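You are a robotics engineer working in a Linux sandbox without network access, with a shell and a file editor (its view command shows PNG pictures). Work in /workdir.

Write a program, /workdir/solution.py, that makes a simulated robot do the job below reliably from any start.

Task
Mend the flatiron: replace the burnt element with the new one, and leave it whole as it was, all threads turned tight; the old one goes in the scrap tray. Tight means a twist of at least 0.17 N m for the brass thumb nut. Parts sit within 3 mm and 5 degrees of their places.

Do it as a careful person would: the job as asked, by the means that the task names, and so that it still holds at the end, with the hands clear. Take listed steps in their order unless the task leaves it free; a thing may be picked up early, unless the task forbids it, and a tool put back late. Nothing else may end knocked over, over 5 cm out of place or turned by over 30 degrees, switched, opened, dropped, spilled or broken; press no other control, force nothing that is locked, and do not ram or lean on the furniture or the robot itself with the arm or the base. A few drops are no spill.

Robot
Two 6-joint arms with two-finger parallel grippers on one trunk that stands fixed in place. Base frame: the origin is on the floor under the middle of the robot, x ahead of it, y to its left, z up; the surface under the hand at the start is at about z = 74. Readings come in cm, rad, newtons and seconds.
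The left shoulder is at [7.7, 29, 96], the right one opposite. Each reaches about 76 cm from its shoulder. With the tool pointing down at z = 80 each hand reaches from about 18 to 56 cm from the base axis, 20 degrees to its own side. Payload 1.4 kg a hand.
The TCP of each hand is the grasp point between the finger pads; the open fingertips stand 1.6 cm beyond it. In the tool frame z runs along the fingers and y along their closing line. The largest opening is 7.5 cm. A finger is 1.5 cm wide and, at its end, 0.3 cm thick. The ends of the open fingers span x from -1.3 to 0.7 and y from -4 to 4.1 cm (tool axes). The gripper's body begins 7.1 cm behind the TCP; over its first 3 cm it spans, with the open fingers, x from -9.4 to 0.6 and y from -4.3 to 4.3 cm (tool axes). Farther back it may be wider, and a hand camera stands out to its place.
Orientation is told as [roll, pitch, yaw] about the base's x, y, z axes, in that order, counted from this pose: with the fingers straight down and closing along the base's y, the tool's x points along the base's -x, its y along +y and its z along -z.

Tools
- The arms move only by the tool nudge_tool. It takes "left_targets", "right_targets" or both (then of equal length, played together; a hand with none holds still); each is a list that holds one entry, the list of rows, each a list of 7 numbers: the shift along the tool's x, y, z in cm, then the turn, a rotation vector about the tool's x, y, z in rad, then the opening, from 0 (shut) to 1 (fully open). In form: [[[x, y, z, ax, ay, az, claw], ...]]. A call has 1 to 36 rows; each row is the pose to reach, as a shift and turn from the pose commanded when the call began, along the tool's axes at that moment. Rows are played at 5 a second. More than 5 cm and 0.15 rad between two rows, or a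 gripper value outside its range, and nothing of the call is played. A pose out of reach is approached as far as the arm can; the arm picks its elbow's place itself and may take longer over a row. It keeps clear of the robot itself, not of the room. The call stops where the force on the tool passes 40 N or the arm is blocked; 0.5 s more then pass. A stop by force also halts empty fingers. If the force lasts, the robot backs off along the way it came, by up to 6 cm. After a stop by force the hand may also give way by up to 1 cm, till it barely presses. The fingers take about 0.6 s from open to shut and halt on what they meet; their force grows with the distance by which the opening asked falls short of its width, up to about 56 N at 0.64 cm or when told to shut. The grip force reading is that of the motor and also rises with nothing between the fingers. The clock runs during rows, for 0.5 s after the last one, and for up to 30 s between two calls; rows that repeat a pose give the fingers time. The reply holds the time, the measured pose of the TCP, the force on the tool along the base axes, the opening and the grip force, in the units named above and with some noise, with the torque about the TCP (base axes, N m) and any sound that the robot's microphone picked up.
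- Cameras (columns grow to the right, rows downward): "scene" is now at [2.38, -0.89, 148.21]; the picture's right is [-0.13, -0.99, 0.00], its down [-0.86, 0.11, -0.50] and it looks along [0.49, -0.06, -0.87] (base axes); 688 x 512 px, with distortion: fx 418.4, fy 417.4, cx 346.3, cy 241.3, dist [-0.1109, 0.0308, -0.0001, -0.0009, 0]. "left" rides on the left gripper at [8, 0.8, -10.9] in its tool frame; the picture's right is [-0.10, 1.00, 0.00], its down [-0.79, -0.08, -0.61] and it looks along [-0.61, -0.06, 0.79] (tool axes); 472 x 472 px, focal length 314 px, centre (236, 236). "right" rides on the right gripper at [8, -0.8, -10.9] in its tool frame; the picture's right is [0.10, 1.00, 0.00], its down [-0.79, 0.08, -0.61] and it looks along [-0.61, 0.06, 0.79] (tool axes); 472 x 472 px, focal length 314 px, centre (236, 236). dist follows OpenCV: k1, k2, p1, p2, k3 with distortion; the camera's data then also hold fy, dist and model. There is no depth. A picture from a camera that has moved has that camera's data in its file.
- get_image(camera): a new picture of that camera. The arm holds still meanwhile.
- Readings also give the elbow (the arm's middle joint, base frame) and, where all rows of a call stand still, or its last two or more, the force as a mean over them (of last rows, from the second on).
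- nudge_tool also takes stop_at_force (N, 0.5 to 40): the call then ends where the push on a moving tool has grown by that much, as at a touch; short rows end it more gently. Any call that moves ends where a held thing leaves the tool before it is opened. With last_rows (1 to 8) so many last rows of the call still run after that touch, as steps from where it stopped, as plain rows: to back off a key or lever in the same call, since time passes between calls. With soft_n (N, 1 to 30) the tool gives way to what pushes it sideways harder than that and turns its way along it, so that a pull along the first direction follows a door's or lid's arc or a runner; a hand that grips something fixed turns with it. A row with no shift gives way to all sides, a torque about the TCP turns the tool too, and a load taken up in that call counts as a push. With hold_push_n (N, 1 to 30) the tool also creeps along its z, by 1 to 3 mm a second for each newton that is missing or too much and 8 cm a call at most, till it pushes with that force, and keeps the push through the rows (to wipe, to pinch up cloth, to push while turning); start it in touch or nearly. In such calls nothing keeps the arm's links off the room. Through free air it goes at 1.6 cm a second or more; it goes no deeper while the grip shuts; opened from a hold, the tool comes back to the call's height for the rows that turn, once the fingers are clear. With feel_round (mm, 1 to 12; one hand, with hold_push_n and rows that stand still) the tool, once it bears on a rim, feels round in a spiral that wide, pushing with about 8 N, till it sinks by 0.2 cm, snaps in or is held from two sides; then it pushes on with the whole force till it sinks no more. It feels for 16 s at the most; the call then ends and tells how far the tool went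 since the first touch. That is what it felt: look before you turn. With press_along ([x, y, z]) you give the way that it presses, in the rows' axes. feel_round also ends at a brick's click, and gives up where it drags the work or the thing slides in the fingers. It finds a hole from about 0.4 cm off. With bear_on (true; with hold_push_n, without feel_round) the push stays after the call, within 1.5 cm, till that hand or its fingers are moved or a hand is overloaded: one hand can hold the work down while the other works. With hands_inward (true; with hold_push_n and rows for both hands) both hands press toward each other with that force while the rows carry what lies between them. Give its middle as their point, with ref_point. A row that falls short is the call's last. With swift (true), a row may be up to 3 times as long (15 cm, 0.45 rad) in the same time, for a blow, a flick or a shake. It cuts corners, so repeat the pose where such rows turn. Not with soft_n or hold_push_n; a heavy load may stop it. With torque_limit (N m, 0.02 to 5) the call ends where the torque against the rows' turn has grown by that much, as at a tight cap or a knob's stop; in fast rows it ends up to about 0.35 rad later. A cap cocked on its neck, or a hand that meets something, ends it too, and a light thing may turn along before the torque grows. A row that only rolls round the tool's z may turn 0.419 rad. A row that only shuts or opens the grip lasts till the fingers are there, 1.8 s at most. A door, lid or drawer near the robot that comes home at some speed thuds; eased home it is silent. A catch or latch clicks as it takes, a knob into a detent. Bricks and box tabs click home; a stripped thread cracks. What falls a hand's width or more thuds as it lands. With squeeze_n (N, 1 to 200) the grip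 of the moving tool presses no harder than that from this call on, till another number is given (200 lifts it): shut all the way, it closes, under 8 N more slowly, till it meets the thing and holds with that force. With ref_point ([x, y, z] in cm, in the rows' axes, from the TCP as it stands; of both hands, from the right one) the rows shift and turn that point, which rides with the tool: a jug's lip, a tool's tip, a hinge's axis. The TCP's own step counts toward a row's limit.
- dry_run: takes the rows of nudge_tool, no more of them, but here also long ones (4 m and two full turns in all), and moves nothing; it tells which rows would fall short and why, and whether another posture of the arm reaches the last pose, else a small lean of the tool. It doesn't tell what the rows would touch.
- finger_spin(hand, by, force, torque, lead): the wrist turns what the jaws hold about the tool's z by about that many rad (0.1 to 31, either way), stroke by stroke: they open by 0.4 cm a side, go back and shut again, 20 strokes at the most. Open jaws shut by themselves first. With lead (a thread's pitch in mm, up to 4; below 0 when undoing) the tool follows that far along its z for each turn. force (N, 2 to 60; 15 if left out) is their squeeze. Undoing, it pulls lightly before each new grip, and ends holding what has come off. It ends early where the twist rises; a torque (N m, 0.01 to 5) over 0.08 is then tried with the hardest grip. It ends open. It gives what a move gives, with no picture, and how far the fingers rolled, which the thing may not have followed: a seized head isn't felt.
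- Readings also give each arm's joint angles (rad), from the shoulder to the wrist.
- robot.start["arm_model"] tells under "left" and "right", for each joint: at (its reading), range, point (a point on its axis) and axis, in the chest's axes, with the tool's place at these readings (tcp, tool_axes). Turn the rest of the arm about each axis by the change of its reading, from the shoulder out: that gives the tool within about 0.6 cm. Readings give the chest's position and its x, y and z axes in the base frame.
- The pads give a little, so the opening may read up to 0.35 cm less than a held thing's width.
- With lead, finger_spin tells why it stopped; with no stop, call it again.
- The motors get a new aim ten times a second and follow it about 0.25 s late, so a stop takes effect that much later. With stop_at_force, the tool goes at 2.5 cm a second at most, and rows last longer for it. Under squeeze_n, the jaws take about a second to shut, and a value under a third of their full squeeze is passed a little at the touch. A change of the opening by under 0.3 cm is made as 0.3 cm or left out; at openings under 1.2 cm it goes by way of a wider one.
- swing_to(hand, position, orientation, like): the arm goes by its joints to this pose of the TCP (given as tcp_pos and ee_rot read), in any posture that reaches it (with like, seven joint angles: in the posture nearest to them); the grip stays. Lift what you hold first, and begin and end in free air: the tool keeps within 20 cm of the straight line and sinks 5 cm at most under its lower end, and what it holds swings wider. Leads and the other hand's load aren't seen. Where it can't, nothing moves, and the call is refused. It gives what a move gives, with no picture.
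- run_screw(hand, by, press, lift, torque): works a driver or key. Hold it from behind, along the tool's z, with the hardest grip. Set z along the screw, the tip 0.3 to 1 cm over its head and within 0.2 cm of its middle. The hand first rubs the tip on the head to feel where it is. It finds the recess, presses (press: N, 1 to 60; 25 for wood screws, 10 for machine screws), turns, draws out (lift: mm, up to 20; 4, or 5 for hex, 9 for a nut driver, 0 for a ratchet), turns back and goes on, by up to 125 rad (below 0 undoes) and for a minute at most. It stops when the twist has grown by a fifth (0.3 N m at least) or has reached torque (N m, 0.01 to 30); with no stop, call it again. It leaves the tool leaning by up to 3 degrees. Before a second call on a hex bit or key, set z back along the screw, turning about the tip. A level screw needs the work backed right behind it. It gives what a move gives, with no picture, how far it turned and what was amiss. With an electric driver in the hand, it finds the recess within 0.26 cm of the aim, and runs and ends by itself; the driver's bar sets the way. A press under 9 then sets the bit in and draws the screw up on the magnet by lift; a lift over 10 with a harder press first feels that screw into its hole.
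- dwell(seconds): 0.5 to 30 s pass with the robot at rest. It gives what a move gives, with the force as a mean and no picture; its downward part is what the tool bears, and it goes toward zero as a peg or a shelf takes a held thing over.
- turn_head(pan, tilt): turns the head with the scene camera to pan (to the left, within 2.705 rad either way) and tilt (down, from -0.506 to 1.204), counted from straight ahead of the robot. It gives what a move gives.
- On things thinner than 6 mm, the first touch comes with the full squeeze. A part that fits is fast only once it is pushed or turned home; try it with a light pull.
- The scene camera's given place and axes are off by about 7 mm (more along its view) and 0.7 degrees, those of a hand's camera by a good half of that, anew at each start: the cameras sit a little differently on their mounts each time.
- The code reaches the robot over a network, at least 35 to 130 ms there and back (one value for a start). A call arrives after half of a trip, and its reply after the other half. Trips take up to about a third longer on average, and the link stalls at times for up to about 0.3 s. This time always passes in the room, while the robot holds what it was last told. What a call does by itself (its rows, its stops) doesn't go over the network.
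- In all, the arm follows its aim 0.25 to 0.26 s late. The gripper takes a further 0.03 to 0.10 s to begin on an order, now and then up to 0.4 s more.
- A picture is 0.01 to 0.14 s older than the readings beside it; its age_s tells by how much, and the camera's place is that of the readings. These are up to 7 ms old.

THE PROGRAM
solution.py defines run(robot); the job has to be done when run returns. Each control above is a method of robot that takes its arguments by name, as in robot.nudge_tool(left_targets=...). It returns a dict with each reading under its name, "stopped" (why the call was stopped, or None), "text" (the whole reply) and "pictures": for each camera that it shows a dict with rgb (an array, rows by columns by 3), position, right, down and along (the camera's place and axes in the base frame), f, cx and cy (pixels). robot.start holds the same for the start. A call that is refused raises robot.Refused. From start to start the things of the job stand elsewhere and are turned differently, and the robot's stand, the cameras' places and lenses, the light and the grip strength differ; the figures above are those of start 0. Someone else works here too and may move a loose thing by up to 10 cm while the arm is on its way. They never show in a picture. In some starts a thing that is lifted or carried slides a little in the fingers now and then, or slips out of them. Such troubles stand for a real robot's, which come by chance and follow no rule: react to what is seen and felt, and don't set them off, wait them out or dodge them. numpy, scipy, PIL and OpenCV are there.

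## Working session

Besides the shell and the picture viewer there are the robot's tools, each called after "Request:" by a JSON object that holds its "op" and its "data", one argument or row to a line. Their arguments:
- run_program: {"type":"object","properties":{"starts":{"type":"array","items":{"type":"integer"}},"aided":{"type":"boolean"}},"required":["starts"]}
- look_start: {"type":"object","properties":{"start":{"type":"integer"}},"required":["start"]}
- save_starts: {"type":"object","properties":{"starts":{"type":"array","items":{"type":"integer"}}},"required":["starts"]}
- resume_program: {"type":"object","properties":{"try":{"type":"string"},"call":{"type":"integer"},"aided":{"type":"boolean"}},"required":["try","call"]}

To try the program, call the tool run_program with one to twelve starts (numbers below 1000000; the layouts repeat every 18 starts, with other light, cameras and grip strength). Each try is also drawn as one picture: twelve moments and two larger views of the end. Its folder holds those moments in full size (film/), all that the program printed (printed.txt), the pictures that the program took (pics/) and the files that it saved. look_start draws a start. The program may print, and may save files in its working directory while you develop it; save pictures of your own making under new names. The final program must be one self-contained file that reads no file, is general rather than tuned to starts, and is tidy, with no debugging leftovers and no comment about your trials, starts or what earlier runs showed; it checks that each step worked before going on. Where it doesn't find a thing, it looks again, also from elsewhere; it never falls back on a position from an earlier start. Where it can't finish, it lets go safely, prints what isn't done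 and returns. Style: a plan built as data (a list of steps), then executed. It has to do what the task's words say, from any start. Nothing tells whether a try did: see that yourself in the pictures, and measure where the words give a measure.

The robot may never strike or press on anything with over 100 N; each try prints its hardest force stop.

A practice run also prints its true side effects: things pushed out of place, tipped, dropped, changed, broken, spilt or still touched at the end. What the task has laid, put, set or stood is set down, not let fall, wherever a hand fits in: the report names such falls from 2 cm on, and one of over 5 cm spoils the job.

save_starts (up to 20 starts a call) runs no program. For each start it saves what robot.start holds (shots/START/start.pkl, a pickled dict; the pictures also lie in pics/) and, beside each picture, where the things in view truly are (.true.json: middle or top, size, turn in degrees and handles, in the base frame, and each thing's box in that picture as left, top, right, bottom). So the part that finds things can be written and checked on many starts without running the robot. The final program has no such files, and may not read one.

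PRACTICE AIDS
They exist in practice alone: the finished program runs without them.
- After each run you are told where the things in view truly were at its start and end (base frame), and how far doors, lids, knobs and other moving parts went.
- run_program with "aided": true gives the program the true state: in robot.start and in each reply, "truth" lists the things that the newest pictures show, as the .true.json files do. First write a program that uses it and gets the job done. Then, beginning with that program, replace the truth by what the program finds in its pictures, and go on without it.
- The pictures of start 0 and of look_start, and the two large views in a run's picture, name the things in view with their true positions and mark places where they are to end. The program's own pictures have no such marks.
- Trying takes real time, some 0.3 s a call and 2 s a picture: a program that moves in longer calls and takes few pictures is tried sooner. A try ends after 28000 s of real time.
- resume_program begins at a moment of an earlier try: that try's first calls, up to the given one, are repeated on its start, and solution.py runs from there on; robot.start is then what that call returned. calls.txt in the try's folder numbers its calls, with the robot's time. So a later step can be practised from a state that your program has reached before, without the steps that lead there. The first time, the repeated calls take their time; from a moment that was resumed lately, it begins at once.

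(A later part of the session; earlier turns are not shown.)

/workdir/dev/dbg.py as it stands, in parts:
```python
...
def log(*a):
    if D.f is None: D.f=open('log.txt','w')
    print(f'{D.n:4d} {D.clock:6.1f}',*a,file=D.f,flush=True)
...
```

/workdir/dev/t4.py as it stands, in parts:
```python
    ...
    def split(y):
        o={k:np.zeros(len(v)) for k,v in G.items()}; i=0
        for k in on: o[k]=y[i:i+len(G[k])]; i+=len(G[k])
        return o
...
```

```bash
cd /workdir; cat dev/src/40_arm.py dev/src/60_looking.py
```

```text
# -------------------------------------------------------------------------------------- arms

SHOULDER, UPPER_ARM, FOREARM, WRIST = 2.0, 26.4, 25.22, 7.4
LINKS = [((0, 0, 0), 2), ((SHOULDER, 0, 0), 1), ((0, 0, UPPER_ARM), 1),
         ((0, 0, FOREARM), 1), ((0, 0, WRIST), 0), ((0, 0, 0), 2)]
HAND = pose((4.4, 0, 16.63))
JOINT_LOW, JOINT_HIGH = vec(-1.5, -0.7, 0.2, -1.27, -1.5, -2.03), vec(1.5, 2.0, 2.7, 1.75, 1.5, 2.03)
SWING_PLAY, PITCH_FLEX, LEAN_FLEX = 0.0022, 0.012, 0.011
STIFFNESS = vec(8000, 8000, 8000, 2000, 1000, 1000)
MOST_LAG = vec(1.2, 1.2, 1.5, 0.06, 0.06, 0.06)
FULL_GAP = 7.5
FINGER = np.array([(0.843, 2.246, -5.365), (0.719, 0.691, -1.319), (0.65, 0.241, 1.498), (0.558, 0, 1.526),
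                   (-0.518, 0, 1.577), (-1.67, 0, 0.16), (-2.834, 0.06, -1.162), (-8, 0, -7), (0.85, 2.3, -7)])


def fingers(gap):
    """The corners of both fingers as the hand's camera sees them, in the tool's frame."""
    return [(FINGER + [0, gap / 2, 0]) * [1, side, 1] for side in (-1, 1)]


def hand_hull(gap):
    """Points on the outside of the hand, in the tool's frame."""
    finger = [(0, 0.3, 1.6), (0.7, 0.8, -1.5), (-3, 0.3, -1.2), (0.8, 2.3, -5), (-5.5, 0.3, -4)]
    return np.array([(x, side * (gap / 2 + y), z) for x, y, z in finger for side in (-1, 1)]
                    + [(x, y, -6.8) for x in (-9.4, -6, -2.6, 0.8) for y in (-5.5, -2, 2, 5.5)]
                    + [(x, y, -8.8) for x in (4, 7, 10) for y in (-3, 0, 3)]
                    + [(0, 0, 1.6), (-9.4, -4, -24), (-9.4, 4, -24)])


class Arm:
    """One arm. `pose` is where its tool is and `aim` where it is told to be, both corrected by
    the offsets of the joints; `command` is the aim as the robot itself reckons it. `grasp` is
    the pose of the `held` thing in the tool's frame, `load` its weight and `origin` where it lay."""

    def __init__(self, robot, name):
        self.robot, self.name = robot, name
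        self.side = 1 if name == "left" else -1
        self.base = pose(vec(*robot.start["arm_model"][name]["point"][0][:2], 0) + robot.start["chest position"])
        self.frame, self.offsets, self.heading = np.eye(4), np.zeros(6), 0.
        self.take_readings(robot.start)
        self.command, self.aim, self.opening = self.reading, self.pose, self.gap
        self.held, self.hold, self.grasp, self.origin, self.load = None, None, None, None, 0.
        self.rest = downward(27, 42 * self.side, 100, 0.5 * self.side, -0.17)
        self.given_mount = inverse(self.reading) @ Picture.given_pose(robot.start["pictures"][name])
        self.mount = self.given_mount

    def shift(self, T):
        """Correct the place at which the whole arm is taken to stand."""
        self.frame, self.base, self.command = T @ np.array([self.frame, self.base, self.command])
        self.take_readings(self.reply)
        self.aim = self.pose

    def forward(self, joints):
        T = self.base
        for (shift, axis), angle in zip(LINKS, np.moveaxis(joints, -1, 0)):
            T = T @ pose(shift, np.multiply.outer(angle, np.eye(3)[axis]))
        return T @ HAND

    def joints(self, tool):
        T = inverse(self.base) @ tool @ inverse(HAND)
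        swing = np.arctan2(T[..., 1, 3], T[..., 0, 3])
        T = flat(yaw=-swing) @ T
        pitch = np.arctan2(T[..., 0, 2], T[..., 2, 2]) % (2 * np.pi)
        out, up = T[..., 0, 3] - SHOULDER - WRIST * np.sin(pitch), T[..., 2, 3] - WRIST * np.cos(pitch)
        elbow = np.arccos(np.clip((out ** 2 + up ** 2 - UPPER_ARM ** 2 - FOREARM ** 2)
                                  / (2 * UPPER_ARM * FOREARM), -1, 1))
        shoulder = np.arctan2(out, up) - np.arctan2(FOREARM * np.sin(elbow), UPPER_ARM + FOREARM * np.cos(elbow))
        return np.stack([swing, shoulder, elbow, pitch - shoulder - elbow,
                         -np.arcsin(np.clip(T[..., 1, 2], -1, 1)), np.arctan2(T[..., 1, 0], T[..., 1, 1])], -1)

    def bend(self, joints):
        """How far the links are off their motors: the offsets, and the hand's weight on the wrist."""
        return (self.offsets + np.multiply.outer(np.sin(joints[..., 1:4].sum(-1)), PITCH_FLEX * np.eye(6)[3])
                - np.multiply.outer(np.sin(joints[..., 4]), LEAN_FLEX * np.eye(6)[4]))

    def motors(self, tool):
        joints = self.joints(tool)
        return joints - self.bend(joints - self.offsets)

    def leeway(self, tool):
        """Roughly how far the tool could go on from a pose; below zero it is out of reach."""
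        motors = self.motors(tool)
        stretch = (UPPER_ARM + FOREARM) * (np.cos(JOINT_LOW[2] / 2) - np.cos(motors[..., 2] / 2))
        return np.minimum(stretch, 12 * np.minimum(motors - JOINT_LOW, JOINT_HIGH - motors).min(-1))

    def corrected(self, reading):
        """The true pose for a reading. The first joint has play and trails its motor."""
        joints = self.joints(reading)
        joints[0] = self.heading = np.clip(self.heading, joints[0] - SWING_PLAY, joints[0] + SWING_PLAY)
        return self.forward(joints + self.bend(joints))

    def sag(self, motors):
        """How far each newton in the hand turns the joints."""
        heights = self.forward(motors[:, None] + 1e-3 * np.eye(7, 6))[..., 2, 3]
        return (heights[:, :6] - heights[:, 6:]) / 1e-3 / STIFFNESS

    def take_readings(self, reply):
        self.reading = self.frame @ downward(*reply[self.name + "_tcp_pos"], *reply[self.name + "_ee_rot"][::-1])
        self.pose = self.corrected(self.reading)
        self.gap = reply[self.name + "_finger_gap"]
        self.twist = reply[self.name + "_wrist_torque"][2]
        self.reply = reply

    def reset_aim(self):
        """In free air, tell the robot outright to stay where it is, so that its command is known."""
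        position, orientation, joints = (list(self.reply[f"{self.name}_{key}"])
                                         for key in ("tcp_pos", "ee_rot", "joint angles"))
        self.command, self.aim = self.reading, self.pose
        self.take_readings(self.robot.swing_to(hand=self.name, position=position, orientation=orientation, like=joints))

    def follow(self, aims, load=None, **options):
        """Play these aims, one a row, and meanwhile take up or give off a load."""
        motors = self.motors(np.array(aims))
        loads = np.linspace(self.load, self.load if load is None else load, len(aims) + 1)[1:]
        commands = self.forward(np.clip(motors + loads[:, None] * self.sag(motors), JOINT_LOW, JOINT_HIGH))
        self.load = loads[-1]
        for first in range(0, len(commands), 36):
            batch = commands[first:first + 36]
            rows = [[*step_between(np.eye(4), inverse(self.command) @ T).tolist(), min(self.opening / FULL_GAP, 1.)]
                    for T in batch]
            reply = self.robot.nudge_tool(**{self.name + "_targets": [rows]}, **options)
            self.take_readings(reply)
            self.command, self.aim = batch[-1], aims[first + len(batch) - 1]
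            if reply["stopped"]:
                self.command, self.aim = self.reading, self.pose
                raise Trouble(f"the {self.name} arm was stopped: {reply['stopped']}")

    def swing(self, poses, pace=4.):
        """Go through poses by the joints, starting and ending gently."""
        corners = self.joints(np.array([self.aim, *poses]))
        joints = np.vstack([np.linspace(a, b, 6) for a, b in zip(corners, corners[1:])])
        steps = np.array([step_between(A, B) for A, B in itertools.pairwise(self.forward(joints))])
        sizes = np.maximum(np.linalg.norm(steps[:, :3], axis=1) / pace, np.linalg.norm(steps[:, 3:], axis=1) / 0.13)
        clock = np.r_[0, np.cumsum(sizes + 1e-6)]
        rows = np.linspace(-0.6, clock[-1] + 0.6, int(clock[-1] + 1.2) + 2)[1:]
        self.follow(self.forward(np.array([np.interp(rows, clock, angles) for angles in joints.T]).T))

    def steer(self, target, gain=1., pace=1.):
        """One straight move to a target, aimed beyond it by as much as the tool now trails."""
        goal = stepped(self.pose, gain * step_between(self.pose, target))
        lag = np.clip(step_between(self.pose, self.aim), -MOST_LAG, MOST_LAG)
        self.follow(line(self.aim, stepped(goal, lag), pace))

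    @property
    def pressure(self):
        """How far the aim lies below the tool; each cm is about 7 N."""
        return self.pose[2, 3] - self.aim[2, 3]

    def miss(self, target):
        return np.linalg.norm(step_between(self.pose, target) * [1, 1, 1, 8, 8, 8])

    def glide(self, goal, tolerance=0.15):
        """Go straight to a goal in short moves, then close in on it."""
        for waypoint in line(self.pose, goal, 2.5):
            self.steer(waypoint)
            if self.miss(waypoint) > 1.8:
                raise Trouble(f"the {self.name} hand is held up")
        for attempt in range(6):
            if self.miss(goal) < tolerance * (1 + attempt / 5):
                return
            self.steer(goal, 0.7)
        if self.miss(goal) > tolerance + 0.45:
            raise Trouble(f"the {self.name} hand doesn't get to its place")

    def jiggle(self, reach, bearing, rounds=4):
        """Ease off what the tool rests on, then come down again while rocking to and fro."""
        rows = np.arange(4 * rounds + 1)
        across = reach * np.sin(rows * np.pi / 2) * np.exp(1j * (bearing + 0.3 * rows))
        steps = np.c_[across.real, across.imag, np.linspace(0.25, -0.5, len(rows)), 0 * rows, 0 * rows,
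                      0.05 * reach * np.sin(rows * 3 * np.pi / 8)]
        self.follow([*(stepped(self.pose, step) for step in steps), raised(self.pose, -0.8)])

    def set_fingers(self, opening, squeeze=200):
        self.opening = opening
        self.follow([self.aim], squeeze_n=squeeze)

    def wrist(self, tools):
        """Points on the motor that stands out ahead of the wrist."""
        middle, along = point(tools, *-point(HAND)), tools[..., :3, 2]
        across = unit(np.cross([0, 0, 1], middle - point(self.base)))
        return np.stack([middle + 10 * np.cross(along, across) + 3.5 * rim for rim in (along, across, -across)], -2)

    def hull(self, tools):
        """Points on the wrist, the hand and what it holds, for each of these poses."""
        points = [hand_hull(max(self.gap, self.opening))]
        if self.held:
            points.append(apply(self.grasp, footprint(self.held)))
        return np.concatenate([self.wrist(tools), apply(tools, np.vstack(points))], -2)

    def photograph(self):
        data = self.robot.get_image(camera=self.name)["pictures"][self.name]
        self.pose = self.corrected(self.frame @ Picture.given_pose(data) @ inverse(self.given_mount))
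        return self.develop(data)

    def snapshot(self):
        """A picture taken when the hand has come to rest."""
        self.follow([self.aim])
        return self.photograph()

    def develop(self, data):
        picture = Picture(data, self.mount)
        for finger in fingers(self.gap):
            picture.blank(finger[1:7])
            picture.blank(finger[[0, 1, 6, 7, 8]])
        picture.blank(np.array([(0.8, y, z) for y in (-7, 7) for z in (-5.6, -10)]))
        picture.tool, picture.eye = self.pose, self.pose @ self.mount
        return picture


# ----------------------------------------------------------------------------------- looking

LYING, STANDING, UNSURE = ([1, 1, z, tilt, tilt, 0.1] for z, tilt in ((0.02, 0.001), (0.05, 0.002), (0.7, 0.02)))


def sightings(bench, arm, target, margin=2.5):
    """Random tool poses in free air from which a hand's camera sees a point."""
    count, draw = 4000, bench.random.uniform
    heading = np.arctan2(*(target - arm.base[:3, 3])[1::-1])
    tools = (flat(yaw=heading + draw(-1.7, 1.7, count))
             @ pose(turn=draw([-0.5, -0.7, 0], [0.5, 0.2, 0], (count, 3))) @ downward(0, 0, 0))
    sights = apply(arm.mount, draw([-0.3, -0.6, 1], [0.3, -0.1, 1], (count, 3)) * draw(17, 48, (count, 1)))
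    tools[:, :3, 3] = target - np.einsum("nab,nb->na", tools[:, :3, :3], sights)
    tools = tools[(arm.leeway(tools) > 1) & (tools[:, 2, 3] < 108)]
    hull = arm.hull(tools)
    tools = tools[np.minimum(clearance(hull, bench.obstacles()), hull[..., 2].min(-1) - FLOOR) > margin]
    if not len(tools):
        raise Trouble(f"the {arm.name} camera has no view")
    return tools


def landmarks(shape):
    edges = contour(shape, vec(0, 0, 40))[0]
    return edges[::1 + len(edges) // 60]


def views(bench, arm, name, count, radius):
    """Pictures from different sides that show the most of a thing and of a rim round it."""
    edges = apply(bench.places[name], landmarks(bench.shape(name)))
    middle = edges.mean(0)
    points = edges + radius * unit((edges - middle) * [1, 1, 0])
    tools = sightings(bench, arm, middle)
    eyes = point(tools @ arm.mount)
    frame = arm.develop(bench.robot.start["pictures"][arm.name])
    merit = (frame.shows(apply(frame.tool @ inverse(tools), points)).mean(1)
             - 0.5 * hidden(bench.obstacles(name), eyes, middle)
             - 0.012 * np.linalg.norm(eyes - middle, axis=1) + 0.5 * unit(eyes - middle)[:, 2])
    pictures = []
    for _ in range(count):
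        best = np.argmax(merit - 0.08 * np.abs(arm.joints(tools) - arm.joints(arm.aim)).max(1))
        merit += 0.025 * np.minimum(np.linalg.norm((eyes - eyes[best])[:, :2], axis=1), 12)
        travel(bench, arm, tools[best])
        pictures.append(arm.snapshot())
    return pictures


def overview(bench):
    withdraw(bench)
    picture = Picture(bench.robot.get_image(camera="scene")["pictures"]["scene"])
    picture.eye = bench.levelling @ picture.given @ bench.scene_error
    return picture


def look_alike(bench, name, place):
    """Whether what is seen at a place is another part, or a drawing in the leaflet."""
    others = [bench.places[other] for other in (*SEATS, "soleplate") if other in bench.places and other != name]
    drawn = name in SEATS and point(inverse(bench.places["board"]) @ place)[1] > 17
    return drawn or any(apart(place, other) < 2 for other in others)


def recognise(bench, name, pictures, radius, turn, spread=STANDING, guess=None):
    """Seek a loose thing round its last place, and note where it is; tells whether it was found."""
    shape, guess = bench.shape(name), bench.places[name] if guess is None else guess
    if name in ROUND:
        turn, spread = 0, [*LYING[:5], 1e-4]
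    lean, trials = inverse(level(guess, guess[2, 3])) @ guess, []
    clearest = max(pictures, key=lambda picture: picture.shows(apply(guess, landmarks(shape))).mean())
    for score, T in [*search(shape, guess, clearest, radius, turn), (0.15, guess @ inverse(lean))]:
        T, share, in_view = fit(shape, T @ lean, [clearest], spread)
        merit = (score / max(in_view, 0.4) + share * min(in_view / 0.25, 1)) / 2
        trials.append((0 if radius > 5 and look_alike(bench, name, T) else merit, T))
    merit, T = max(trials, key=lambda trial: trial[0])
    T, share, _ = fit(shape, T, pictures, spread)
    found = min(merit, share) > (0.35 if name == "board" else 0.5)
    if found:
        bench.places[name] = T
    return found


def brass_middle(picture, guess):
    """Where a nut is on the board: the middle of the patch whose colour is more vivid than that round it."""
    spot = point(search(NUT, guess, picture, 4, 0)[0][1])
    rgb, _, free = plan_view(picture, spot + [0, 0, 1.1], 30, 0.1)
    vivid = np.ptp(rgb, axis=-1) / (rgb.max(-1) + 8)
    rows, columns = np.nonzero(free * vivid > np.median(vivid) + 0.17)
    if len(rows) < 100:
        return spot
    return spot + 0.1 * vec(*np.percentile([columns, rows], [2, 98], axis=1).mean(0) - 30, 0)


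def recognise_nut(bench, name, pictures):
    """Seek a loose nut however it lies: each picture votes for a lie, and together they tell the place."""
    guess = level(bench.places[name] @ flat(z=1.05), FLOOR)
    spots, trials = [brass_middle(picture, guess) for picture in pictures], []
    for lie, count in zip(NUT_LIES, (1, 24, 24, 1)):
        for yaw in yaw_of(guess) + np.arange(count) * 2 * np.pi / count:
            fits = [fit(NUT, flat(*spot, yaw) @ lie, [picture], np.repeat([0.3, 0.01], 3), (16, 12, 8, 6, 4, 3, 2))
                    for spot, picture in zip(spots, pictures)]
            trials.append((np.mean([share for _, share, _ in fits]), np.array([T for T, *_ in fits]), lie, yaw))
    share, poses, lie, yaw = max(trials, key=lambda trial: trial[0])
    spot = flat(*np.median(point(poses @ inverse(lie)), axis=0), yaw)
    found = share > 0.65 and apart(spot @ lie, poses).max() < 1
    if found:
        bench.places[name] = fit(NUT, spot @ lie, pictures, np.repeat([0.3, 1e-4], 3), (8, 6, 4))[0]
    return found


def glance(bench, arm, name):
    """Look for an upright, loose thing from where the hand is."""
    return upright(bench.places[name]) and recognise(bench, name, [arm.snapshot()], 1.5, 0.12)


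def locate(bench, arm, name):
    """Find a loose thing from close by; if it is gone, seek it with the head's camera and from afar."""
    def from_near():
        if name in NUTS:
            return recognise_nut(bench, name, views(bench, arm, name, 3, 2.5))
        return recognise(bench, name, views(bench, arm, name, 2, 1.5), 4, 0.2, UNSURE)

    def from_head():
        return recognise(bench, name, [overview(bench)], 42, np.pi, LYING, lying @ flat(*point(inverse(lying) @ board)))

    def from_afar():
        bench.places[name] = lying
        return any(recognise(bench, name, [picture], 14, np.pi) for picture in views(bench, arm, name, 3, 12))

    board, last, lying = bench.places["board"], bench.places[name], level(bench.places[name], FLOOR)
    if not (from_near() or from_head() and from_near() or from_afar() and from_near()):
        bench.places[name] = last
        raise Trouble(f"the {name} is not to be seen")


def check_grasp(bench, arm):
    """See how the held thing lies in the fingers."""
    if abs(arm.gap - arm.hold.width) > 0.5:
        raise Trouble(f"the {arm.held} has slipped")
    shape, picture = bench.shape(arm.held), arm.photograph()
    spread = [0.3, 0.3, 0.03, 0.01, 0.01, 1e-4] if arm.held in ROUND else [0.3, 0.3, 0.1, 0.03, 0.03, 0.03]
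    trials = []
    for x, z, turn in itertools.product((0, -0.5, 0.5), (0, 0.4), (0, -0.1, 0.1)):
        guess = arm.pose @ pose((x, 0, z + 1), (0, turn, 0)) @ pose((0, 0, -1)) @ arm.grasp
        T, share, _ = fit(shape, guess, [picture], spread, (12, 8, 6, 4, 3, 2, 2))
        edge_on = arm.held not in ROUND and point(inverse(T) @ picture.eye)[2] < 1.5
        trials.append((0 if edge_on else share - 0.12 * bool(trials), T))
        if trials[-1][0] > 0.72:
            break
    share, T = max(trials, key=lambda trial: trial[0])
    if share > 0.4:
        arm.grasp = inverse(arm.pose) @ T
    return picture


def sits(bench, name, pictures):
    """Whether pictures show a part in its seat."""
    carrier = bench.carrier[name]
    place, seat = bench.places[carrier], bench.seats[name]
    spread = [0.3, 0.3, 0.3] + [1e-4 if name in ROUND else 0.02] * 3
    T, share, _ = fit(bench.shape(carrier, name), place, pictures, spread)
    off = step_between(place @ seat, T @ seat)
    return share > 0.45 and np.linalg.norm(off[:3]) < 0.4 and np.linalg.norm(off[3:]) < 0.08


def element_clings(arm, picture):
    """Whether the terminal block of the burnt element shows at the heel of the held plate."""
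    block = [prism.moved(UNDER_PLATE) for prism in SHAPES["burnt element"][1:4]]
    return fit(block, picture.tool @ arm.grasp, [picture], [0.2, 0.2, 0.1, 0.01, 0.01, 0.02])[1] > 0.5


def knob_perches(bench, pictures):
    """Whether pictures show the knob's colour on the shaft."""
    face = apply(raised(bench.pose_of("knob"), 0.4), SHAPES["knob"][0].face())
    return np.mean([shade_map(picture.sample(picture.project(face)), "red", 1) for picture in pictures]) > 0.6


def find_lost(bench, arm, name):
    """A part that is lost over the studs may be in or on its seat; else it lies on the board."""
    lying = bench.pose_of(name)
    if bench.on_iron(name, lying, 3):
        pictures = views(bench, arm, "soleplate", 2, 1.5)
        unscrewed = np.clip((bench.seats[name] - SEATS[name])[2, 3], 0, THREAD)
        bench.attach(name, "soleplate", raised(SEATS[name], unscrewed))
        if recognise(bench, "soleplate", pictures, 4, 0.2) and sits(bench, name, pictures):
            for rider in bench.riders(name):
                bench.attach(rider, "soleplate", SEATS[rider])
            return
        bench.detach(name)
        if name == "knob" and knob_perches(bench, pictures):
            return
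        bench.places[name] = lying
    locate(bench, arm, name)


# ------------------------------------------------------------------------------------ survey

def find_things(bench):
    """Find the board and what lies on it with the head's camera."""
    picture, guess = overview(bench), flat(42, -10, FLOOR, -np.pi / 2)
    for name, height, radius, turn in [("board", 0, 30, np.pi / 2), ("soleplate", 0, 42, np.pi),
                                       ("tray", 0, 45, np.pi / 2), ("new element", STICK_HEIGHT, 45, np.pi)]:
        ranges = [(bench.places[name], 4, 0.1)] if name in bench.places else []
        if not any(recognise(bench, name, [picture], *extent, LYING, level(middle, FLOOR + height))
                   for middle, *extent in [*ranges, (guess, radius, turn)]):
            pan, tilt = bench.robot.start["head pan, tilt"] + bench.random.uniform(-0.15, 0.15, 2)
            bench.robot.turn_head(pan=float(pan), tilt=float(tilt))
            raise Trouble(f"the {name} is not to be seen")
        guess = bench.places["board"] = level(bench.places["board"], FLOOR)
    bench.places["sticks"] = level(bench.places["new element"], FLOOR)


def clear_view(bench):
    for arm in bench.arms:
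        arm.reset_aim()
        arm.swing([arm.rest])


def tour(bench, arm, count=12):
    """Pictures of the leaflet and the iron from postures that differ as much as they can."""
    tools = sightings(bench, arm, point(bench.places["board"], 0, 12, 2), 7)
    tools = tools[arm.hull(tools)[..., 2].min(1) > FLOOR + STUD_TOP + 4.5]
    joints, chosen, pictures, slips = arm.joints(tools), [0], [], []
    while len(chosen) < count:
        chosen.append(np.linalg.norm((joints[:, None] - joints[chosen]) / joints.std(0), axis=2).min(1).argmax())
    while chosen:
        chosen.sort(key=lambda k: -np.abs(joints[k] - arm.joints(arm.aim)).max())
        arm.swing([tools[chosen.pop()]])
        pictures.append(arm.snapshot())
        slips.append(step_between(np.eye(4), inverse(arm.reading) @ pictures[-1].given @ inverse(arm.given_mount)))
    arm.swing([arm.rest])
    usual = pose(*np.median(slips, axis=0).reshape(2, 3))
    arm.given_mount = usual @ arm.given_mount
    for picture in pictures:
        picture.tool = picture.tool @ inverse(usual)
    return pictures


def calibrate_arms(bench):
    scene, pictures = overview(bench), {arm: tour(bench, arm) for arm in bench.arms}
    for arm in bench.arms:
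        arm.mount = mount_from_fingers(arm, pictures[arm])
    bench.scene_error = calibrate(scene, pictures)


def measure_things(bench):
    """The iron stands level on the board, so it tells how the calibrated frame has to be set straight."""
    locate(bench, bench.right, "soleplate")
    bench.home = level(bench.places["soleplate"], FLOOR)
    shift = bench.home @ inverse(bench.places["soleplate"])
    bench.levelling = shift @ bench.levelling
    for arm in bench.arms:
        arm.shift(shift)
    find_things(bench)
    bench.places["soleplate"] = bench.home
    locate(bench, bench.right, "new element")
```

```bash
cd /workdir; cat dev/slips.py; python dev/slips.py runs/019_* runs/020_* runs/021_* runs/022_* runs/023_* 2>&1 | cut -c1-220 | head -80
```

```text
import re,glob
for f in sorted(glob.glob('/workdir/runs/02[0-9]_start*/log.txt')+glob.glob('/workdir/runs/01[789]_start*/log.txt')):
    L=open(f).read().split('\n')
    for i,l in enumerate(L):
        if ' STEP ' in l: step=' '.join(l.split()[4:-1])
        if 'TROUBLE' in l and ('left the tool' in l or 'slipped' in l):
            w=L[i+1].split()+["-"]*9; nxt=next((x for x in L[i+2:] if ' STEP ' in x or ' END ' in x),'')
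            print(f.split('/')[-2],step.ljust(28),w[3][-34:].ljust(34),w[7] if len(w)>7 else '','->',' '.join(nxt.split()[2:7]))
018_start4 bring the iron within reach  n/carry/move/set_down/travel/swing 93.64 -> STEP 6 undo the front
018_start4 take off the handle          out/take_off/take/lift/glide/steer 87.00 -> STEP 9 take off the
018_start4 take off the knob            -                                  - -> STEP 10 take off the
018_start8 take off the plate           out/take_off/take/lift/glide/steer 81.12 -> STEP 12 take off the
018_start9 take off the cover           out/take_off/take/lift/glide/steer 82.89 -> STEP 11 take off the
019_start17 put the iron back            n/carry/move/take/lift/glide/steer 91.49 -> STEP 23 inspect the iron
019_start3 tighten the front nut        rry_out/screw_on/stroke/turn_wrist 87.55 -> STEP 20 tighten the rear
019_start3 tighten the rear nut         rry_out/screw_on/stroke/turn_wrist 87.62 -> STEP 21 scrap the burnt
019_start4 tighten the rear nut         rry_out/screw_on/stroke/turn_wrist 87.65 -> STEP 21 scrap the burnt
019_start7 tighten the front nut        rry_out/screw_on/stroke/turn_wrist 87.78 -> STEP 20 tighten the rear
020_start48 take off the handle          out/take_off/take/lift/glide/steer 90.12 -> STEP 9 take off the
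020_start48 take off the cover           out/take_off/take/lift/glide/steer 83.55 -> STEP 11 take off the
020_start48 tighten the front nut        d_on/sight_seat/hover/travel/swing 88.66 -> STEP 20 tighten the rear
020_start51 take off the handle          out/take_off/take/lift/glide/steer 88.01 -> STEP 9 take off the
021_start55 lay the nut over             move/take/lift/glide/steer         79.90 -> STEP 22 tighten the front
022_start77 put the iron back            n/carry/move/set_down/travel/swing 90.82 -> STEP 23 inspect the iron
022_start84 take off the handle          take_off/take/lift/glide/steer     90.16 -> STEP 9 take off the
022_start84 put on the plate             thread_on/take/lift/glide/steer    80.23 -> STEP 16 put on the
022_start89 put on the cover             d_on/sight_seat/hover/travel/swing 95.34 -> STEP 25 let go safely
023_start91 undo the front nut           /take_off/unscrew/lift/glide/steer 91.39 -> STEP 26 let go safely
023_start92 put on the new element       -                                  - -> STEP 14 free the plate
023_start92 put on the new element       carry_out/recover/free_hand        81.11 -> STEP 14 free the plate
```

```bash
cd /workdir; cat dev/src/25_parts.py dev/src/50_bench.py
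```

```text
# ------------------------------------------------------------------------------------- parts

FRONT_STUD, REAR_STUD, SHAFT, BLOCK = 3.7, -5.7, -1.0, -8.2
STUDS, STUD_TOP, THREAD, PITCH = (FRONT_STUD, REAR_STUD), 12.0, 0.6, 0.1


def stud_holes(z, radius=0.38):
    return [Prism(disc(x, 0, radius), z, z) for x in STUDS]


def element_shape(shade, edges="far foot"):
    sheet = boat((-9.48, -7.59, -4.48, -1.21, 2.01, 4.96, 7.42, 9.13), (4.17, 4.46, 4.56, 4.36, 3.73, 2.66, 1.29, 0.02))
    return [Prism(sheet, 0, 0.3, edges, shade), Prism(slab(BLOCK, 0, 1.67, 3.3, 0.2), 0.3, 1.75, "far near"),
            *(Prism(disc(BLOCK, y, 0.33), 1.75, 1.95, "far near") for y in (-0.9, 0.9)), *stud_holes(0.3, 0.35)]


SOLE = boat((-10.21, -7.7, -4.39, -1.18, 2.06, 4.99, 7.75, 10.2), (4.81, 5.23, 5.32, 5.11, 4.48, 3.45, 1.95, 0.06))
PLATE = boat((-7.0, -4.48, -1.2, 1.98, 4.95, 7.45, 8.96), (4.39, 4.49, 4.28, 3.68, 2.57, 1.18, 0.02))
COVER = boat((-10.23, -9.99, -7.59, -4.45, -1.2, 2.09, 4.99, 7.76, 10.14),
             (4.6, 4.87, 5.24, 5.33, 5.13, 4.49, 3.45, 1.99, 0.15))
NUT = [Prism(disc(0, 0, 1.16), 1.45, 1.62, "far near", "brass"), Prism(disc(0, 0, 0.33), 1.62, 1.62),
       Prism(disc(0, 0, 1.2), 0.48, 1.45, "foot sides"), Prism(disc(0, 0, 0.65), 0, 0.48, "foot")]
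SHAPES = {
    "board": [Prism(slab(0, 0, 82, 32), -0.9, 0, "far near", "wood")],
    "tray": [Prism(slab(0, 0, 21.5, 12.5, 0.75), 0, 2.65, "far near", "red")],
    "soleplate": [Prism(SOLE, 0, 0.8, "far near", "grey"),
                  *(Prism(disc(x, 0, 0.29), 0.8, 11.9, "sides") for x in STUDS),
                  *(Prism(disc(x, 0, 0.2), 11.9, STUD_TOP, "far near") for x in STUDS)],
    "burnt element": element_shape("dull"),
    "new element": element_shape("grey"),
    "plate": [Prism(PLATE, 0, 0.8, "far foot", "grey"), Prism(slab(SHAFT, 0, 3.55, 3.55), 0.8, 1.6, "foot"),
              Prism(slab(SHAFT, 0, 2.8, 2.8), 1.6, 2.2, ""), Prism(disc(SHAFT, 0, 1.0), 2.2, 2.5, "", "brass"),
              Prism(disc(SHAFT, 0, 0.38), 2.5, 5.1, ""), *stud_holes(0.8)],
    "cover": [Prism(COVER, 0, 3.41, "far near", "grey"), Prism(slab(-1.07, 0, 12.96, 4.6, 1.5), 3.41, 4.6, "far near"),
              *stud_holes(4.6), Prism(disc(SHAFT, 0, 0.55), 4.6, 4.6)],
    "knob": [Prism(disc(0, 0, 1.98), 0.07, 1.19, "far foot", "red"), Prism(disc(0, 0, 0.46), 1.19, 1.19)],
    "handle": [Prism(slab(-1.25, 0, 13.48, 2.56, 1.27), 3.38, 4.94, "far foot", "dark"),
               *(Prism(disc(x, 0, 1.13), 0, 3.38, "foot sides") for x in STUDS), *stud_holes(5.2, 0.59)],
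    "front nut": NUT,
    "rear nut": NUT,
}
SEATS = {"burnt element": flat(z=0.8), "new element": flat(z=0.8), "plate": flat(z=1.1), "cover": flat(z=0.8),
         "knob": flat(SHAFT, z=5.4), "handle": flat(z=5.4),
         "front nut": flat(FRONT_STUD, z=10.6), "rear nut": flat(REAR_STUD, z=10.6)}
UNDER_PLATE = inverse(SEATS["plate"]) @ SEATS["burnt element"]

# How far above its seat a part meets the studs or the shaft, and its weight in N.
ENTRY = {"burnt element": 11.2, "new element": 11.2, "plate": 10.9, "cover": 8.0, "knob": 0.8, "handle": 6.6,
         "front nut": 1.4, "rear nut": 1.4}
WEIGHT = {"soleplate": 5., "burnt element": 0.5, "new element": 0.5, "plate": 4., "cover": 1.8, "knob": 0.1,
          "handle": 0.7, "front nut": 0.2, "rear nut": 0.2}

# The room that a loose thing takes up; that of the board is the leaflet behind it.
ROUGH = boat((-10.2, 2, 10.2), (5.3, 5.0, 0.7))
BULK = {
    "robot": [Prism(slab(-10, 0, 50, 90), 0, 90), Prism(slab(-12.5, 0, 50, 74), 90, 200)],
    "board": [Prism(slab(0, 27 + 0.58 * low, 42, 21), 0, high)
              for low, high in itertools.pairwise((0, 3, 7, 10, 14, 18, 27))],
    "sticks": [Prism(slab(-2.3, 0, 12, 10), 0, 0.8)],
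    "tray": SHAPES["tray"],
    "soleplate": [Prism(ROUGH, 0, 4.6), Prism(slab(-1.2, 0, 13.6, 4), 4.6, 12.6)],
    "burnt element": [Prism(ROUGH * 0.92, 0, 2)],
    "new element": [Prism(ROUGH * 0.92, 0, 2)],
    "plate": [Prism(ROUGH * [1.02, 0.9], -0.3, 2), Prism(slab(SHAFT, 0, 4, 4), 2, 5.1)],
    "cover": [Prism(ROUGH, 0, 4.6)],
    "knob": [Prism(slab(0, 0, 4.5, 4.5), 0, 1.3)],
    "handle": [Prism(slab(-1.25, 0, 13.5, 4.5), 0, 5.2)],
    "front nut": [Prism(slab(0, 0, 3.5, 3.5), 0, 1.6)],
    "rear nut": [Prism(slab(0, 0, 3.5, 3.5), 0, 1.6)],
}
FLOOR, STICK_HEIGHT, TRAY_FLOOR = 74.9, 0.8, 0.35

NUTS = ("front nut", "rear nut")
ROUND = ("knob", *NUTS)
NARROW = ("handle", *ROUND)

# A nut that has fallen stands upright, leans, stands on its rim or lies on its head.
NUT_LIES = np.array([pose((0, 0, height), (0, tilt, 0)) @ flat(z=-1.05)
                     for tilt, height in ((0, 1.05), (0.7, 1.2), (np.pi / 2, 1.2), (np.pi, 0.57))])


class Hold(collections.namedtuple("Hold", "spot yaw pitch width opening")):
    """A way to grip a part: where the pads touch, how the hand is turned, and the fingers' gaps."""

    @property
    def tool(self):
        return downward(*self.spot, self.yaw, self.pitch) @ pose((0, 0, -1.0))


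# The first hold of a part is the one that keeps the hand clear of the studs.
ACROSS, ALONG = np.pi, np.pi / 2
ELEMENT_HOLDS = [Hold((BLOCK, 0, 1.25), ACROSS, 0.1, 3.3, 5.0), Hold((BLOCK, 0, 1.25), ALONG, 0, 1.67, 3.4)]
NUT_HOLDS = [Hold((0, 0, z), yaw, pitch, 2.4, 3.8)
             for z, yaw, pitch in ((1.15, ALONG, 0), (1.15, ACROSS, 0), (0.65, ACROSS, np.pi))]
HOLDS = {
    "soleplate": [Hold((SHAFT, 0, 9.5), ACROSS, 0, 2.56, 4.4)],
    "burnt element": ELEMENT_HOLDS,
    "new element": ELEMENT_HOLDS,
    "plate": [Hold((SHAFT, 0.1, 1.6), ALONG, 0.2, 3.58, 5.0), Hold((SHAFT, 0, 1.6), ACROSS, 0, 3.58, 5.2)],
    "cover": [Hold((SHAFT, 0, 4.3), ACROSS, 0, 4.5, 6.2)],
    "knob": [Hold((0, 0, 0.9), yaw, 0, 3.9, 5.6) for yaw in (ACROSS, ALONG)],
    "handle": [Hold((SHAFT, 0, 4.1), ACROSS, 0, 2.56, 4.2)],
    "front nut": NUT_HOLDS,
    "rear nut": NUT_HOLDS,
}

# The fingers are spread between the burnt element's terminals and the plate's block; that shifts both.
WEDGE = Hold((-5, 0.1, 1.7), ALONG, 0.17, 6.0, 2.6)
PRIED = {"plate": flat(1.4), "burnt element": flat(-0.8)}


# --------------------------------------------------------------------------------- the bench

@functools.cache
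def footprint(name):
    """Points spread over the underside of the room that a thing takes up."""
    prism = BULK[name][0]
    spots = np.vstack([prism.outline, prism.rim[4::9], 0.35 * prism.rim[::16] + 0.65 * prism.rim.mean(0)])
    return np.c_[spots, np.full(len(spots), prism.bottom)]


def clearance(points, prisms):
    """The least distance of each set of points from the prisms."""
    return np.min([np.maximum(prism.outside(points), points[..., 2] - prism.top).min(-1) for prism in prisms], axis=0)


class Bench:
    """The robot and what it knows: the `places` of the loose things, the `seats` of the parts
    that ride on a `carrier`, and the `spots` that are kept free to lay things on."""

    def __init__(self, robot):
        self.robot = robot
        self.arms = self.right, self.left = Arm(robot, "right"), Arm(robot, "left")
        self.scene_error, self.levelling = np.eye(4), np.eye(4)
        self.places, self.spots, self.home, self.lost = {"robot": np.eye(4)}, {}, None, None
        self.carrier = {name: "soleplate" for name in SEATS if name != "new element"}
        self.seats = dict(SEATS)
        self.random = np.random.default_rng(0)

    def root(self, name):
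        return self.carrier.get(name, name)

    def riders(self, name):
        return [rider for rider in self.carrier if self.carrier[rider] == name]

    def pose_of(self, name):
        return self.places[self.carrier[name]] @ self.seats[name] if name in self.carrier else self.places[name]

    def on_iron(self, name, place, within=1.5):
        """Whether a part at this place is in or above its seat."""
        return name in SEATS and apart(place, self.places["soleplate"] @ SEATS[name]) < within

    def shape(self, name, only=None):
        """A loose thing with its riders. With `only`, the other parts just hide that one."""
        members = [(name, np.eye(4))] + [(rider, self.seats[rider]) for rider in self.riders(name)]
        return [prism.moved(seat, only in (None, member)) for member, seat in members for prism in SHAPES[member]]

    def attach(self, name, carrier, seat):
        self.places.pop(name, None)
        self.carrier[name], self.seats[name] = carrier, seat

    def detach(self, name):
        self.places[name] = self.pose_of(name)
        self.carrier.pop(name, None)

    def obstacles(self, *ignored, spots=()):
        ignored = {*ignored, *(arm.held for arm in self.arms)}
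        return [prism.moved(T) for name, T in [*self.places.items(), *spots] if name not in ignored
                for prism in BULK[name]]

    def random_spots(self, count):
        return self.places["board"] @ flat(*self.random.uniform([-39, -14, 0, -2], [39, 14, 0, 2], (count, 4)).T)

    def support(self, name, spots):
        """How far the bearing part of a thing lies inside the board's edge."""
        core = footprint(name) * [0.75, 0.6, 1] - [1.5, 0, 0]
        return -SHAPES["board"][0].outside(apply(inverse(self.places["board"]) @ spots, core)).max(-1)


# ---------------------------------------------------------------------------------- planning

AMPLE = 2.5
BENEATH = {"new element": "sticks", "plate": "burnt element", "burnt element": "tray"}


def reach_ease(bench, arm, tools, lift=5.):
    wrist_room = clearance(apply(inverse(bench.places["board"]), arm.wrist(tools)), BULK["board"])
    return np.min([arm.leeway(tools), arm.leeway(raised(tools, lift)), wrist_room], axis=0)


def hold_ease(bench, arm, name, hold, places):
    """The margin, of reach and of room, with which a hand can take a thing at these places."""
    tools = places @ hold.tool
    hull = hand_hull(hold.opening)
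    rooms = [clearance(apply(tools, hull), bench.obstacles(name, BENEATH.get(name))),
             apply(tools, hull[hull[:, 2] < -4.5])[..., 2].min(-1) - FLOOR]
    return np.minimum(np.min([reach_ease(bench, arm, tools), *rooms], axis=0), AMPLE)


def grips(bench, name):
    return [(arm, hold._replace(yaw=hold.yaw - flip, pitch=hold.pitch + lean)) for arm in bench.arms
            for hold in HOLDS[name] for flip in (0, np.pi) for lean in 0.12 * np.arange(-8, 8)]


def grip_eases(bench, name, places):
    """How well each grip suits each place; the fingers should point down and have to close level."""
    return np.array([hold_ease(bench, arm, name, hold, places) - (np.pi - tilt_of(places @ hold.tool))
                     - 10 * (places @ hold.tool)[:, 2, 1] ** 2 for arm, hold in grips(bench, name)])


def move_eases(bench, name, ends, places):
    """For each of the ends, how well the best grip serves for a move between it and each place."""
    between = grip_eases(bench, name, places)
    return np.array([np.minimum(between, end[:, None]).max(0) for end in grip_eases(bench, name, np.array(ends)).T])


def free_spots(bench, name):
    spots = bench.random_spots(6000)
    room = np.minimum(bench.support(name, spots), clearance(apply(spots, footprint(name)), bench.obstacles(name)))
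    if room.max() < 0.7:
        raise Trouble(f"there is no room for the {name}")
    return spots[room >= np.clip(room.max() - 0.7, 0.7, 2)][:300]


def work_at(name):
    """The tool poses, each with its gap and lift, that the right hand takes up at a thing's spot."""
    if name == "soleplate":
        return [(SEATS[part] @ HOLDS[part][0].tool, HOLDS[part][0].opening, STUD_TOP + 3.5 - SEATS[part][2, 3])
                for part in SEATS]
    hold = HOLDS[name][0]
    prying = [(WEDGE.tool, WEDGE.width, 5.), (PRIED["plate"] @ hold.tool, hold.opening, 5.)]
    return [(hold.tool, hold.opening, 5.)] + prying * (name == "plate")


@functools.cache
def claim(name):
    """Points on a thing at its spot and on the hand that works there."""
    points = [apply(tool, hand_hull(gap)) for tool, gap, _ in work_at(name)]
    if name == "soleplate":
        points.append(np.c_[disc(SHAFT, 0, 11.5) * [1.4, 1], np.full(20, 19.5)])
    return np.unique(np.vstack([footprint(name), *points]), axis=0)


def work_ease(bench, name, spots, obstacles):
    """The margin, of reach and of room, with which the right hand can work on a thing at these spots."""
    reaches = [reach_ease(bench, bench.right, spots @ tool, lift) for tool, _, lift in work_at(name)]
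    rooms = [bench.support(name, spots), clearance(apply(spots, claim(name)), obstacles)]
    return np.minimum(np.min(reaches + rooms, axis=0), AMPLE)


def work_spots(bench, name, obstacles):
    spots = bench.random_spots(12000)
    spots = spots[np.minimum(bench.right.leeway(spots @ work_at(name)[0][0]), bench.support(name, spots)) > 0][:1500]
    ease = work_ease(bench, name, spots, obstacles)
    if not np.any(ease > 0):
        raise Trouble(f"there is no room for the {name}")
    return spots[ease > min(ease.max() - 0.8, 0)]


def best_spot(bench, name, options, spots, ignored):
    """The option that leaves the most margin beside the spots of the other things, and that margin."""
    others = [(other, spot) for other, spot in spots.items() if other != name]
    ease = work_ease(bench, name, options, bench.obstacles(ignored, spots=others))
    for other, spot in others:
        ease = np.minimum(ease, clearance(apply(inverse(options) @ spot, claim(other)), BULK[name]))
    return options[ease.argmax()], ease.max()


def spot_for(bench, name):
    """The spot kept for a thing, or a new one if something lies there now."""
    obstacles = bench.obstacles(name)
    if name not in bench.spots or work_ease(bench, name, bench.spots[name], obstacles) < 0:
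        bench.spots[name] = best_spot(bench, name, work_spots(bench, name, obstacles), bench.spots, name)[0]
    return bench.spots[name]


def lay_out(bench, choices, fixed):
    """Give each thing a spot, then let them shuffle apart; gives the least margin and the spots."""
    spots, margins = dict(fixed), {}
    for shuffle in np.geomspace(2.5, 0.4, 9):
        for name in (name for name in choices if name not in fixed):
            tried = bench.random.choice(choices[name], 50)
            if name in spots:
                shifts = bench.random.normal(0, shuffle, (50, 4)) * [1, 1, 0, 0.1]
                tried = np.vstack([[spots[name]], spots[name] @ flat(*shifts.T), tried])
            spots[name], margins[name] = best_spot(bench, name, tried, spots, "soleplate")
        if min(margins.values()) >= AMPLE:
            break
    return min(margins.values()), spots


def arrange(bench):
    """Choose where the iron is worked on, at best where it stands, and where its parts wait."""
    obstacles, iron, element = bench.obstacles("soleplate"), bench.places["soleplate"], bench.places["new element"]
    choices = {name: work_spots(bench, name, obstacles)
               for name in ("soleplate", "plate", "cover", "new element", "handle", "knob", "front nut", "rear nut")}
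    for name in ("soleplate", "new element"):
        direct, = move_eases(bench, name, [bench.places[name]], choices[name][:300])
        choices[name] = choices[name][:300][direct > direct.max() - 0.6]
    at_hand = hold_ease(bench, bench.right, "new element", ELEMENT_HOLDS[0], element) > 0.5
    may_stay, best = work_ease(bench, "soleplate", iron, obstacles) > 1, 0.
    for attempt in range(16):
        stays = may_stay and attempt < 2
        margin, spots = lay_out(bench, choices, dict([("new element", element)] * int(at_hand)
                                                     + [("soleplate", iron)] * int(stays)))
        if margin + stays / 2 > best:
            best, bench.spots = margin + stays / 2, spots
        if best > 2:
            break
    if not bench.spots:
        raise Trouble("there is no room to work on the board")


def needed_lift(bench, points):
    """How far each set of points has to rise to pass over the board and everything on it."""
    tops = [np.where(prism.outside(points) < (1.8 if prism.top < FLOOR + 15 else 0), prism.top, FLOOR)
            for prism in bench.obstacles()]
    return np.maximum(np.max(tops - points[..., 2], axis=(0, -1)) + 1.8, 0)


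def direct_ways(arm, goal):
    """Poses on the straight line to a goal, and on the curve along which the joints turn evenly."""
    curve = arm.forward(np.linspace(arm.joints(arm.aim), arm.joints(goal), 41))
    headings = np.unwrap(yaw_of(curve))
    turn = headings[-1] - headings[0]
    lean = step_between(arm.aim, flat(yaw=-turn) @ goal)[3:]
    straight = flat(yaw=np.linspace(0, turn, 41)) @ pose(turn=np.linspace(0, lean, 41)) @ arm.aim
    straight[:, :3, 3] = np.linspace(point(arm.aim), point(goal), 41)
    return straight, curve


def route(bench, arm, goal):
    """A low and short way from straight over the tool to straight over a goal. Loads stay over the board."""
    ways, early = [], np.interp(np.arange(41), [0, 8, 32], [0, 1, 0])[:, None]
    for size, direct in itertools.product(np.linspace(0, 9, 25), direct_ways(arm, goal)):
        first, last = detours = bench.random.normal(0, size, (2, 3)) * [1, 1, 0] * bench.random.integers(0, 2, (2, 1))
        way = pose(early * first + early[::-1] * last) @ direct
        lift = np.pad(needed_lift(bench, arm.hull(way)), 1)
        lift = np.max([lift[:-2], lift[1:-1], lift[2:]], axis=0)
        way = raised(way, np.minimum(np.maximum.accumulate(lift), np.maximum.accumulate(lift[::-1])[::-1]))
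        strain = max(0.2 - arm.leeway(way).min(), 0)
        overhang = max(1 - bench.support(arm.held, way @ arm.grasp).min(), 0) if arm.held else 0
        ways.append((way[:, 2, 3].mean() + 0.3 * np.linalg.norm(detours, axis=1).sum() + 10 * strain + overhang, way))
        if strain + overhang == 0 and lift.max() < max(lift[0], lift[-1], 4) + 1:
            break
    way = min(ways, key=lambda entry: entry[0])[1]
    if arm.leeway(way).min() < -2 or arm.leeway(goal) < -0.5:
        raise Trouble(f"the {arm.name} hand has no free way")
    return way


def travel(bench, arm, goal):
    """Move a hand through free air; the other one first gets out of the way."""
    if goal is not arm.rest:
        withdraw(bench, *(other for other in bench.arms if other is not arm))
    way, pace = route(bench, arm, goal), 2.5 if arm.held else 4.
    if way[0][2, 3] > arm.aim[2, 3] + 1:
        arm.follow(line(arm.aim, way[0], 2.))
    arm.swing(way, pace)
    if way[-1][2, 3] > goal[2, 3] + 0.2:
        arm.follow(line(arm.aim, goal, 2.))


def withdraw(bench, *arms):
    for arm in arms or bench.arms:
        if arm.miss(arm.rest) > 3:
            travel(bench, arm, arm.rest)
```

```bash
cd /workdir; cat dev/taps.py | head -30; python dev/taps.py 022 2>&1 | cut -c1-200 | tail -12; python dev/taps.py 023 2>&1 | cut -c1-200 | tail -12
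```

```text
import sys,re
for run in sys.argv[1:]:
    out=[];cur=None
    L=open(f'/workdir/runs/{run}/log.txt').read().split('\n')
    for i,l in enumerate(L):
        w=l.split()
        if len(w)<3: continue
        if w[2]=='STEP': cur=None
        if 'tap_on/steer' in l:
            pass
        if w[2]=='DEPTH':
            m=re.search(r'DEPTH (.*?) (-?[\d.]+) \[(\S+) (\S+) \S+ y(\S+)',l)
            nm=m.group(1)
            if nm!=cur: out.append('\n   '+nm[:7]+'@'+w[0]+':'); cur=nm
            wig=any('jiggle' in x for x in L[i-6:i] if x.split()[0]==str(int(w[0])-1))
            out.append(('w' if wig else ' ')+f'({float(m.group(3))*10:.1f},{float(m.group(4))*10:.1f})'+('+' if float(m.group(2))>.45 else ''))
        if w[2]=='TROUBLE': out.append(' !T')
    print(run,''.join(out))
Traceback (most recent call last):
  File "/workdir/dev/taps.py", line 4, in <module>
    L=open(f'/workdir/runs/{run}/log.txt').read().split('\n')
      ~~~~^^^^^^^^^^^^^^^^^^^^^^^^^^^^^^^^
FileNotFoundError: [Errno 2] No such file or directory: '/workdir/runs/022/log.txt'
Traceback (most recent call last):
  File "/workdir/dev/taps.py", line 4, in <module>
    L=open(f'/workdir/runs/{run}/log.txt').read().split('\n')
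      ~~~~^^^^^^^^^^^^^^^^^^^^^^^^^^^^^^^^
FileNotFoundError: [Errno 2] No such file or directory: '/workdir/runs/023/log.txt'
```

```bash
cd /workdir; cat > dev/dabs.py <<'E'
import sys,re,glob,collections
for pre in sys.argv[1:]:
    tab=collections.defaultdict(list)
    for f in sorted(glob.glob(f'/workdir/runs/{pre}_start*/log.txt')):
        cnt=collections.Counter(); step=None
        for l in open(f):
            w=l.split()
            if len(w)>2 and w[2]=='STEP': step=' '.join(w[4:-1])
            if 'dab/touch_tips/steer' in l: cnt[step]+=1
        for k,v in cnt.items(): tab[k].append(v)
    print(pre)
    for k,v in tab.items(): print('  ',k.ljust(26),v)
E
python dev/dabs.py 021 022 023; python dev/taps.py 023_start90 023_start92 023_start93 023_start95 023_start97 023_start98 023_start104 023_start105 023_start107 | grep -E "start|new|plate|cover" | cut -c1-220
```

```text
021
022
   put on the new element     [1, 1, 1, 1, 1, 2, 1, 1, 1, 1]
   put on the plate           [2, 2, 1, 1, 1, 1, 1, 1, 1, 1]
   put on the cover           [1, 1, 1, 2, 2, 1, 1, 1, 1]
   put on the knob            [2, 1, 1, 1, 2, 1, 2, 1, 1]
   put on the handle          [1, 3, 4, 1, 1, 1, 1, 1, 1]
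   tighten the front nut      [1, 1, 1, 1, 1, 1, 2, 1, 1]
   tighten the rear nut       [3, 2, 2, 2, 1, 1, 2, 1, 1]
023
   put on the new element     [1, 2, 1, 1, 1, 1, 1, 1, 2]
   put on the plate           [1, 1, 1, 1, 1, 1, 2, 1, 1]
   put on the cover           [1, 2, 1, 1, 1, 2, 1, 1, 1]
   put on the knob            [4, 2, 1, 2, 2]
   put on the handle          [1, 1, 1, 1, 1]
   tighten the front nut      [2, 1, 2, 1, 3]
   tighten the rear nut       [2, 1, 1, 1, 3]
023_start90 
   new ele@402: (-0.2,0.5)+
   plate@459: (0.1,0.2)+
   cover@498: (0.5,-0.0)+
023_start92  !T !T
   new ele@434: (0.6,-0.6)+
   plate@492: (0.2,0.2)+
   cover@536: (-0.8,0.8)+ !T
023_start93 
   new ele@406: (-0.6,0.0)+
   plate@465: (-0.2,0.3)+
   cover@507: (-1.0,1.3)w(-1.9,4.4) (0.9,-0.6)+
023_start95 
   new ele@456: (-1.0,-0.1)+
   plate@515: (-1.3,1.5)w(-1.3,1.7) (0.1,-0.7)+
   cover@564: (0.1,0.9)+ !T !T !T !T !T !T !T !T
023_start97 
   new ele@427: (0.3,0.4)+
   plate@487: (-1.2,0.0)+
   cover@531: (-1.0,-1.0)+
023_start98 
   new ele@412: (-1.9,2.1)w(-1.8,3.6) (-0.0,-1.0)+
   plate@481: (-0.1,0.3)+
   cover@523: (-0.3,-0.1)+ !T !T !T !T !T !T !T !T
023_start104 
   new ele@407: (0.1,-0.0)+
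   plate@467: (0.3,0.1)+
   cover@511: (0.4,-0.1)+ !T !T !T !T !T !T !T !T !T
023_start105 
   new ele@404: (-1.4,2.5)w(-1.0,3.2) (0.5,-1.1)+
   plate@475: (-0.4,0.1)w(-0.9,0.6)+
   cover@527: (0.2,4.0)w(0.5,3.7) (1.5,-2.2)w(1.8,-1.1)+
023_start107 
   new ele@436: (-0.6,0.8)w(-1.1,0.8)+
   plate@496: (1.0,-0.9)+
   cover@541: (-0.1,0.1)+ !T !T !T !T !T !T !T !T
```

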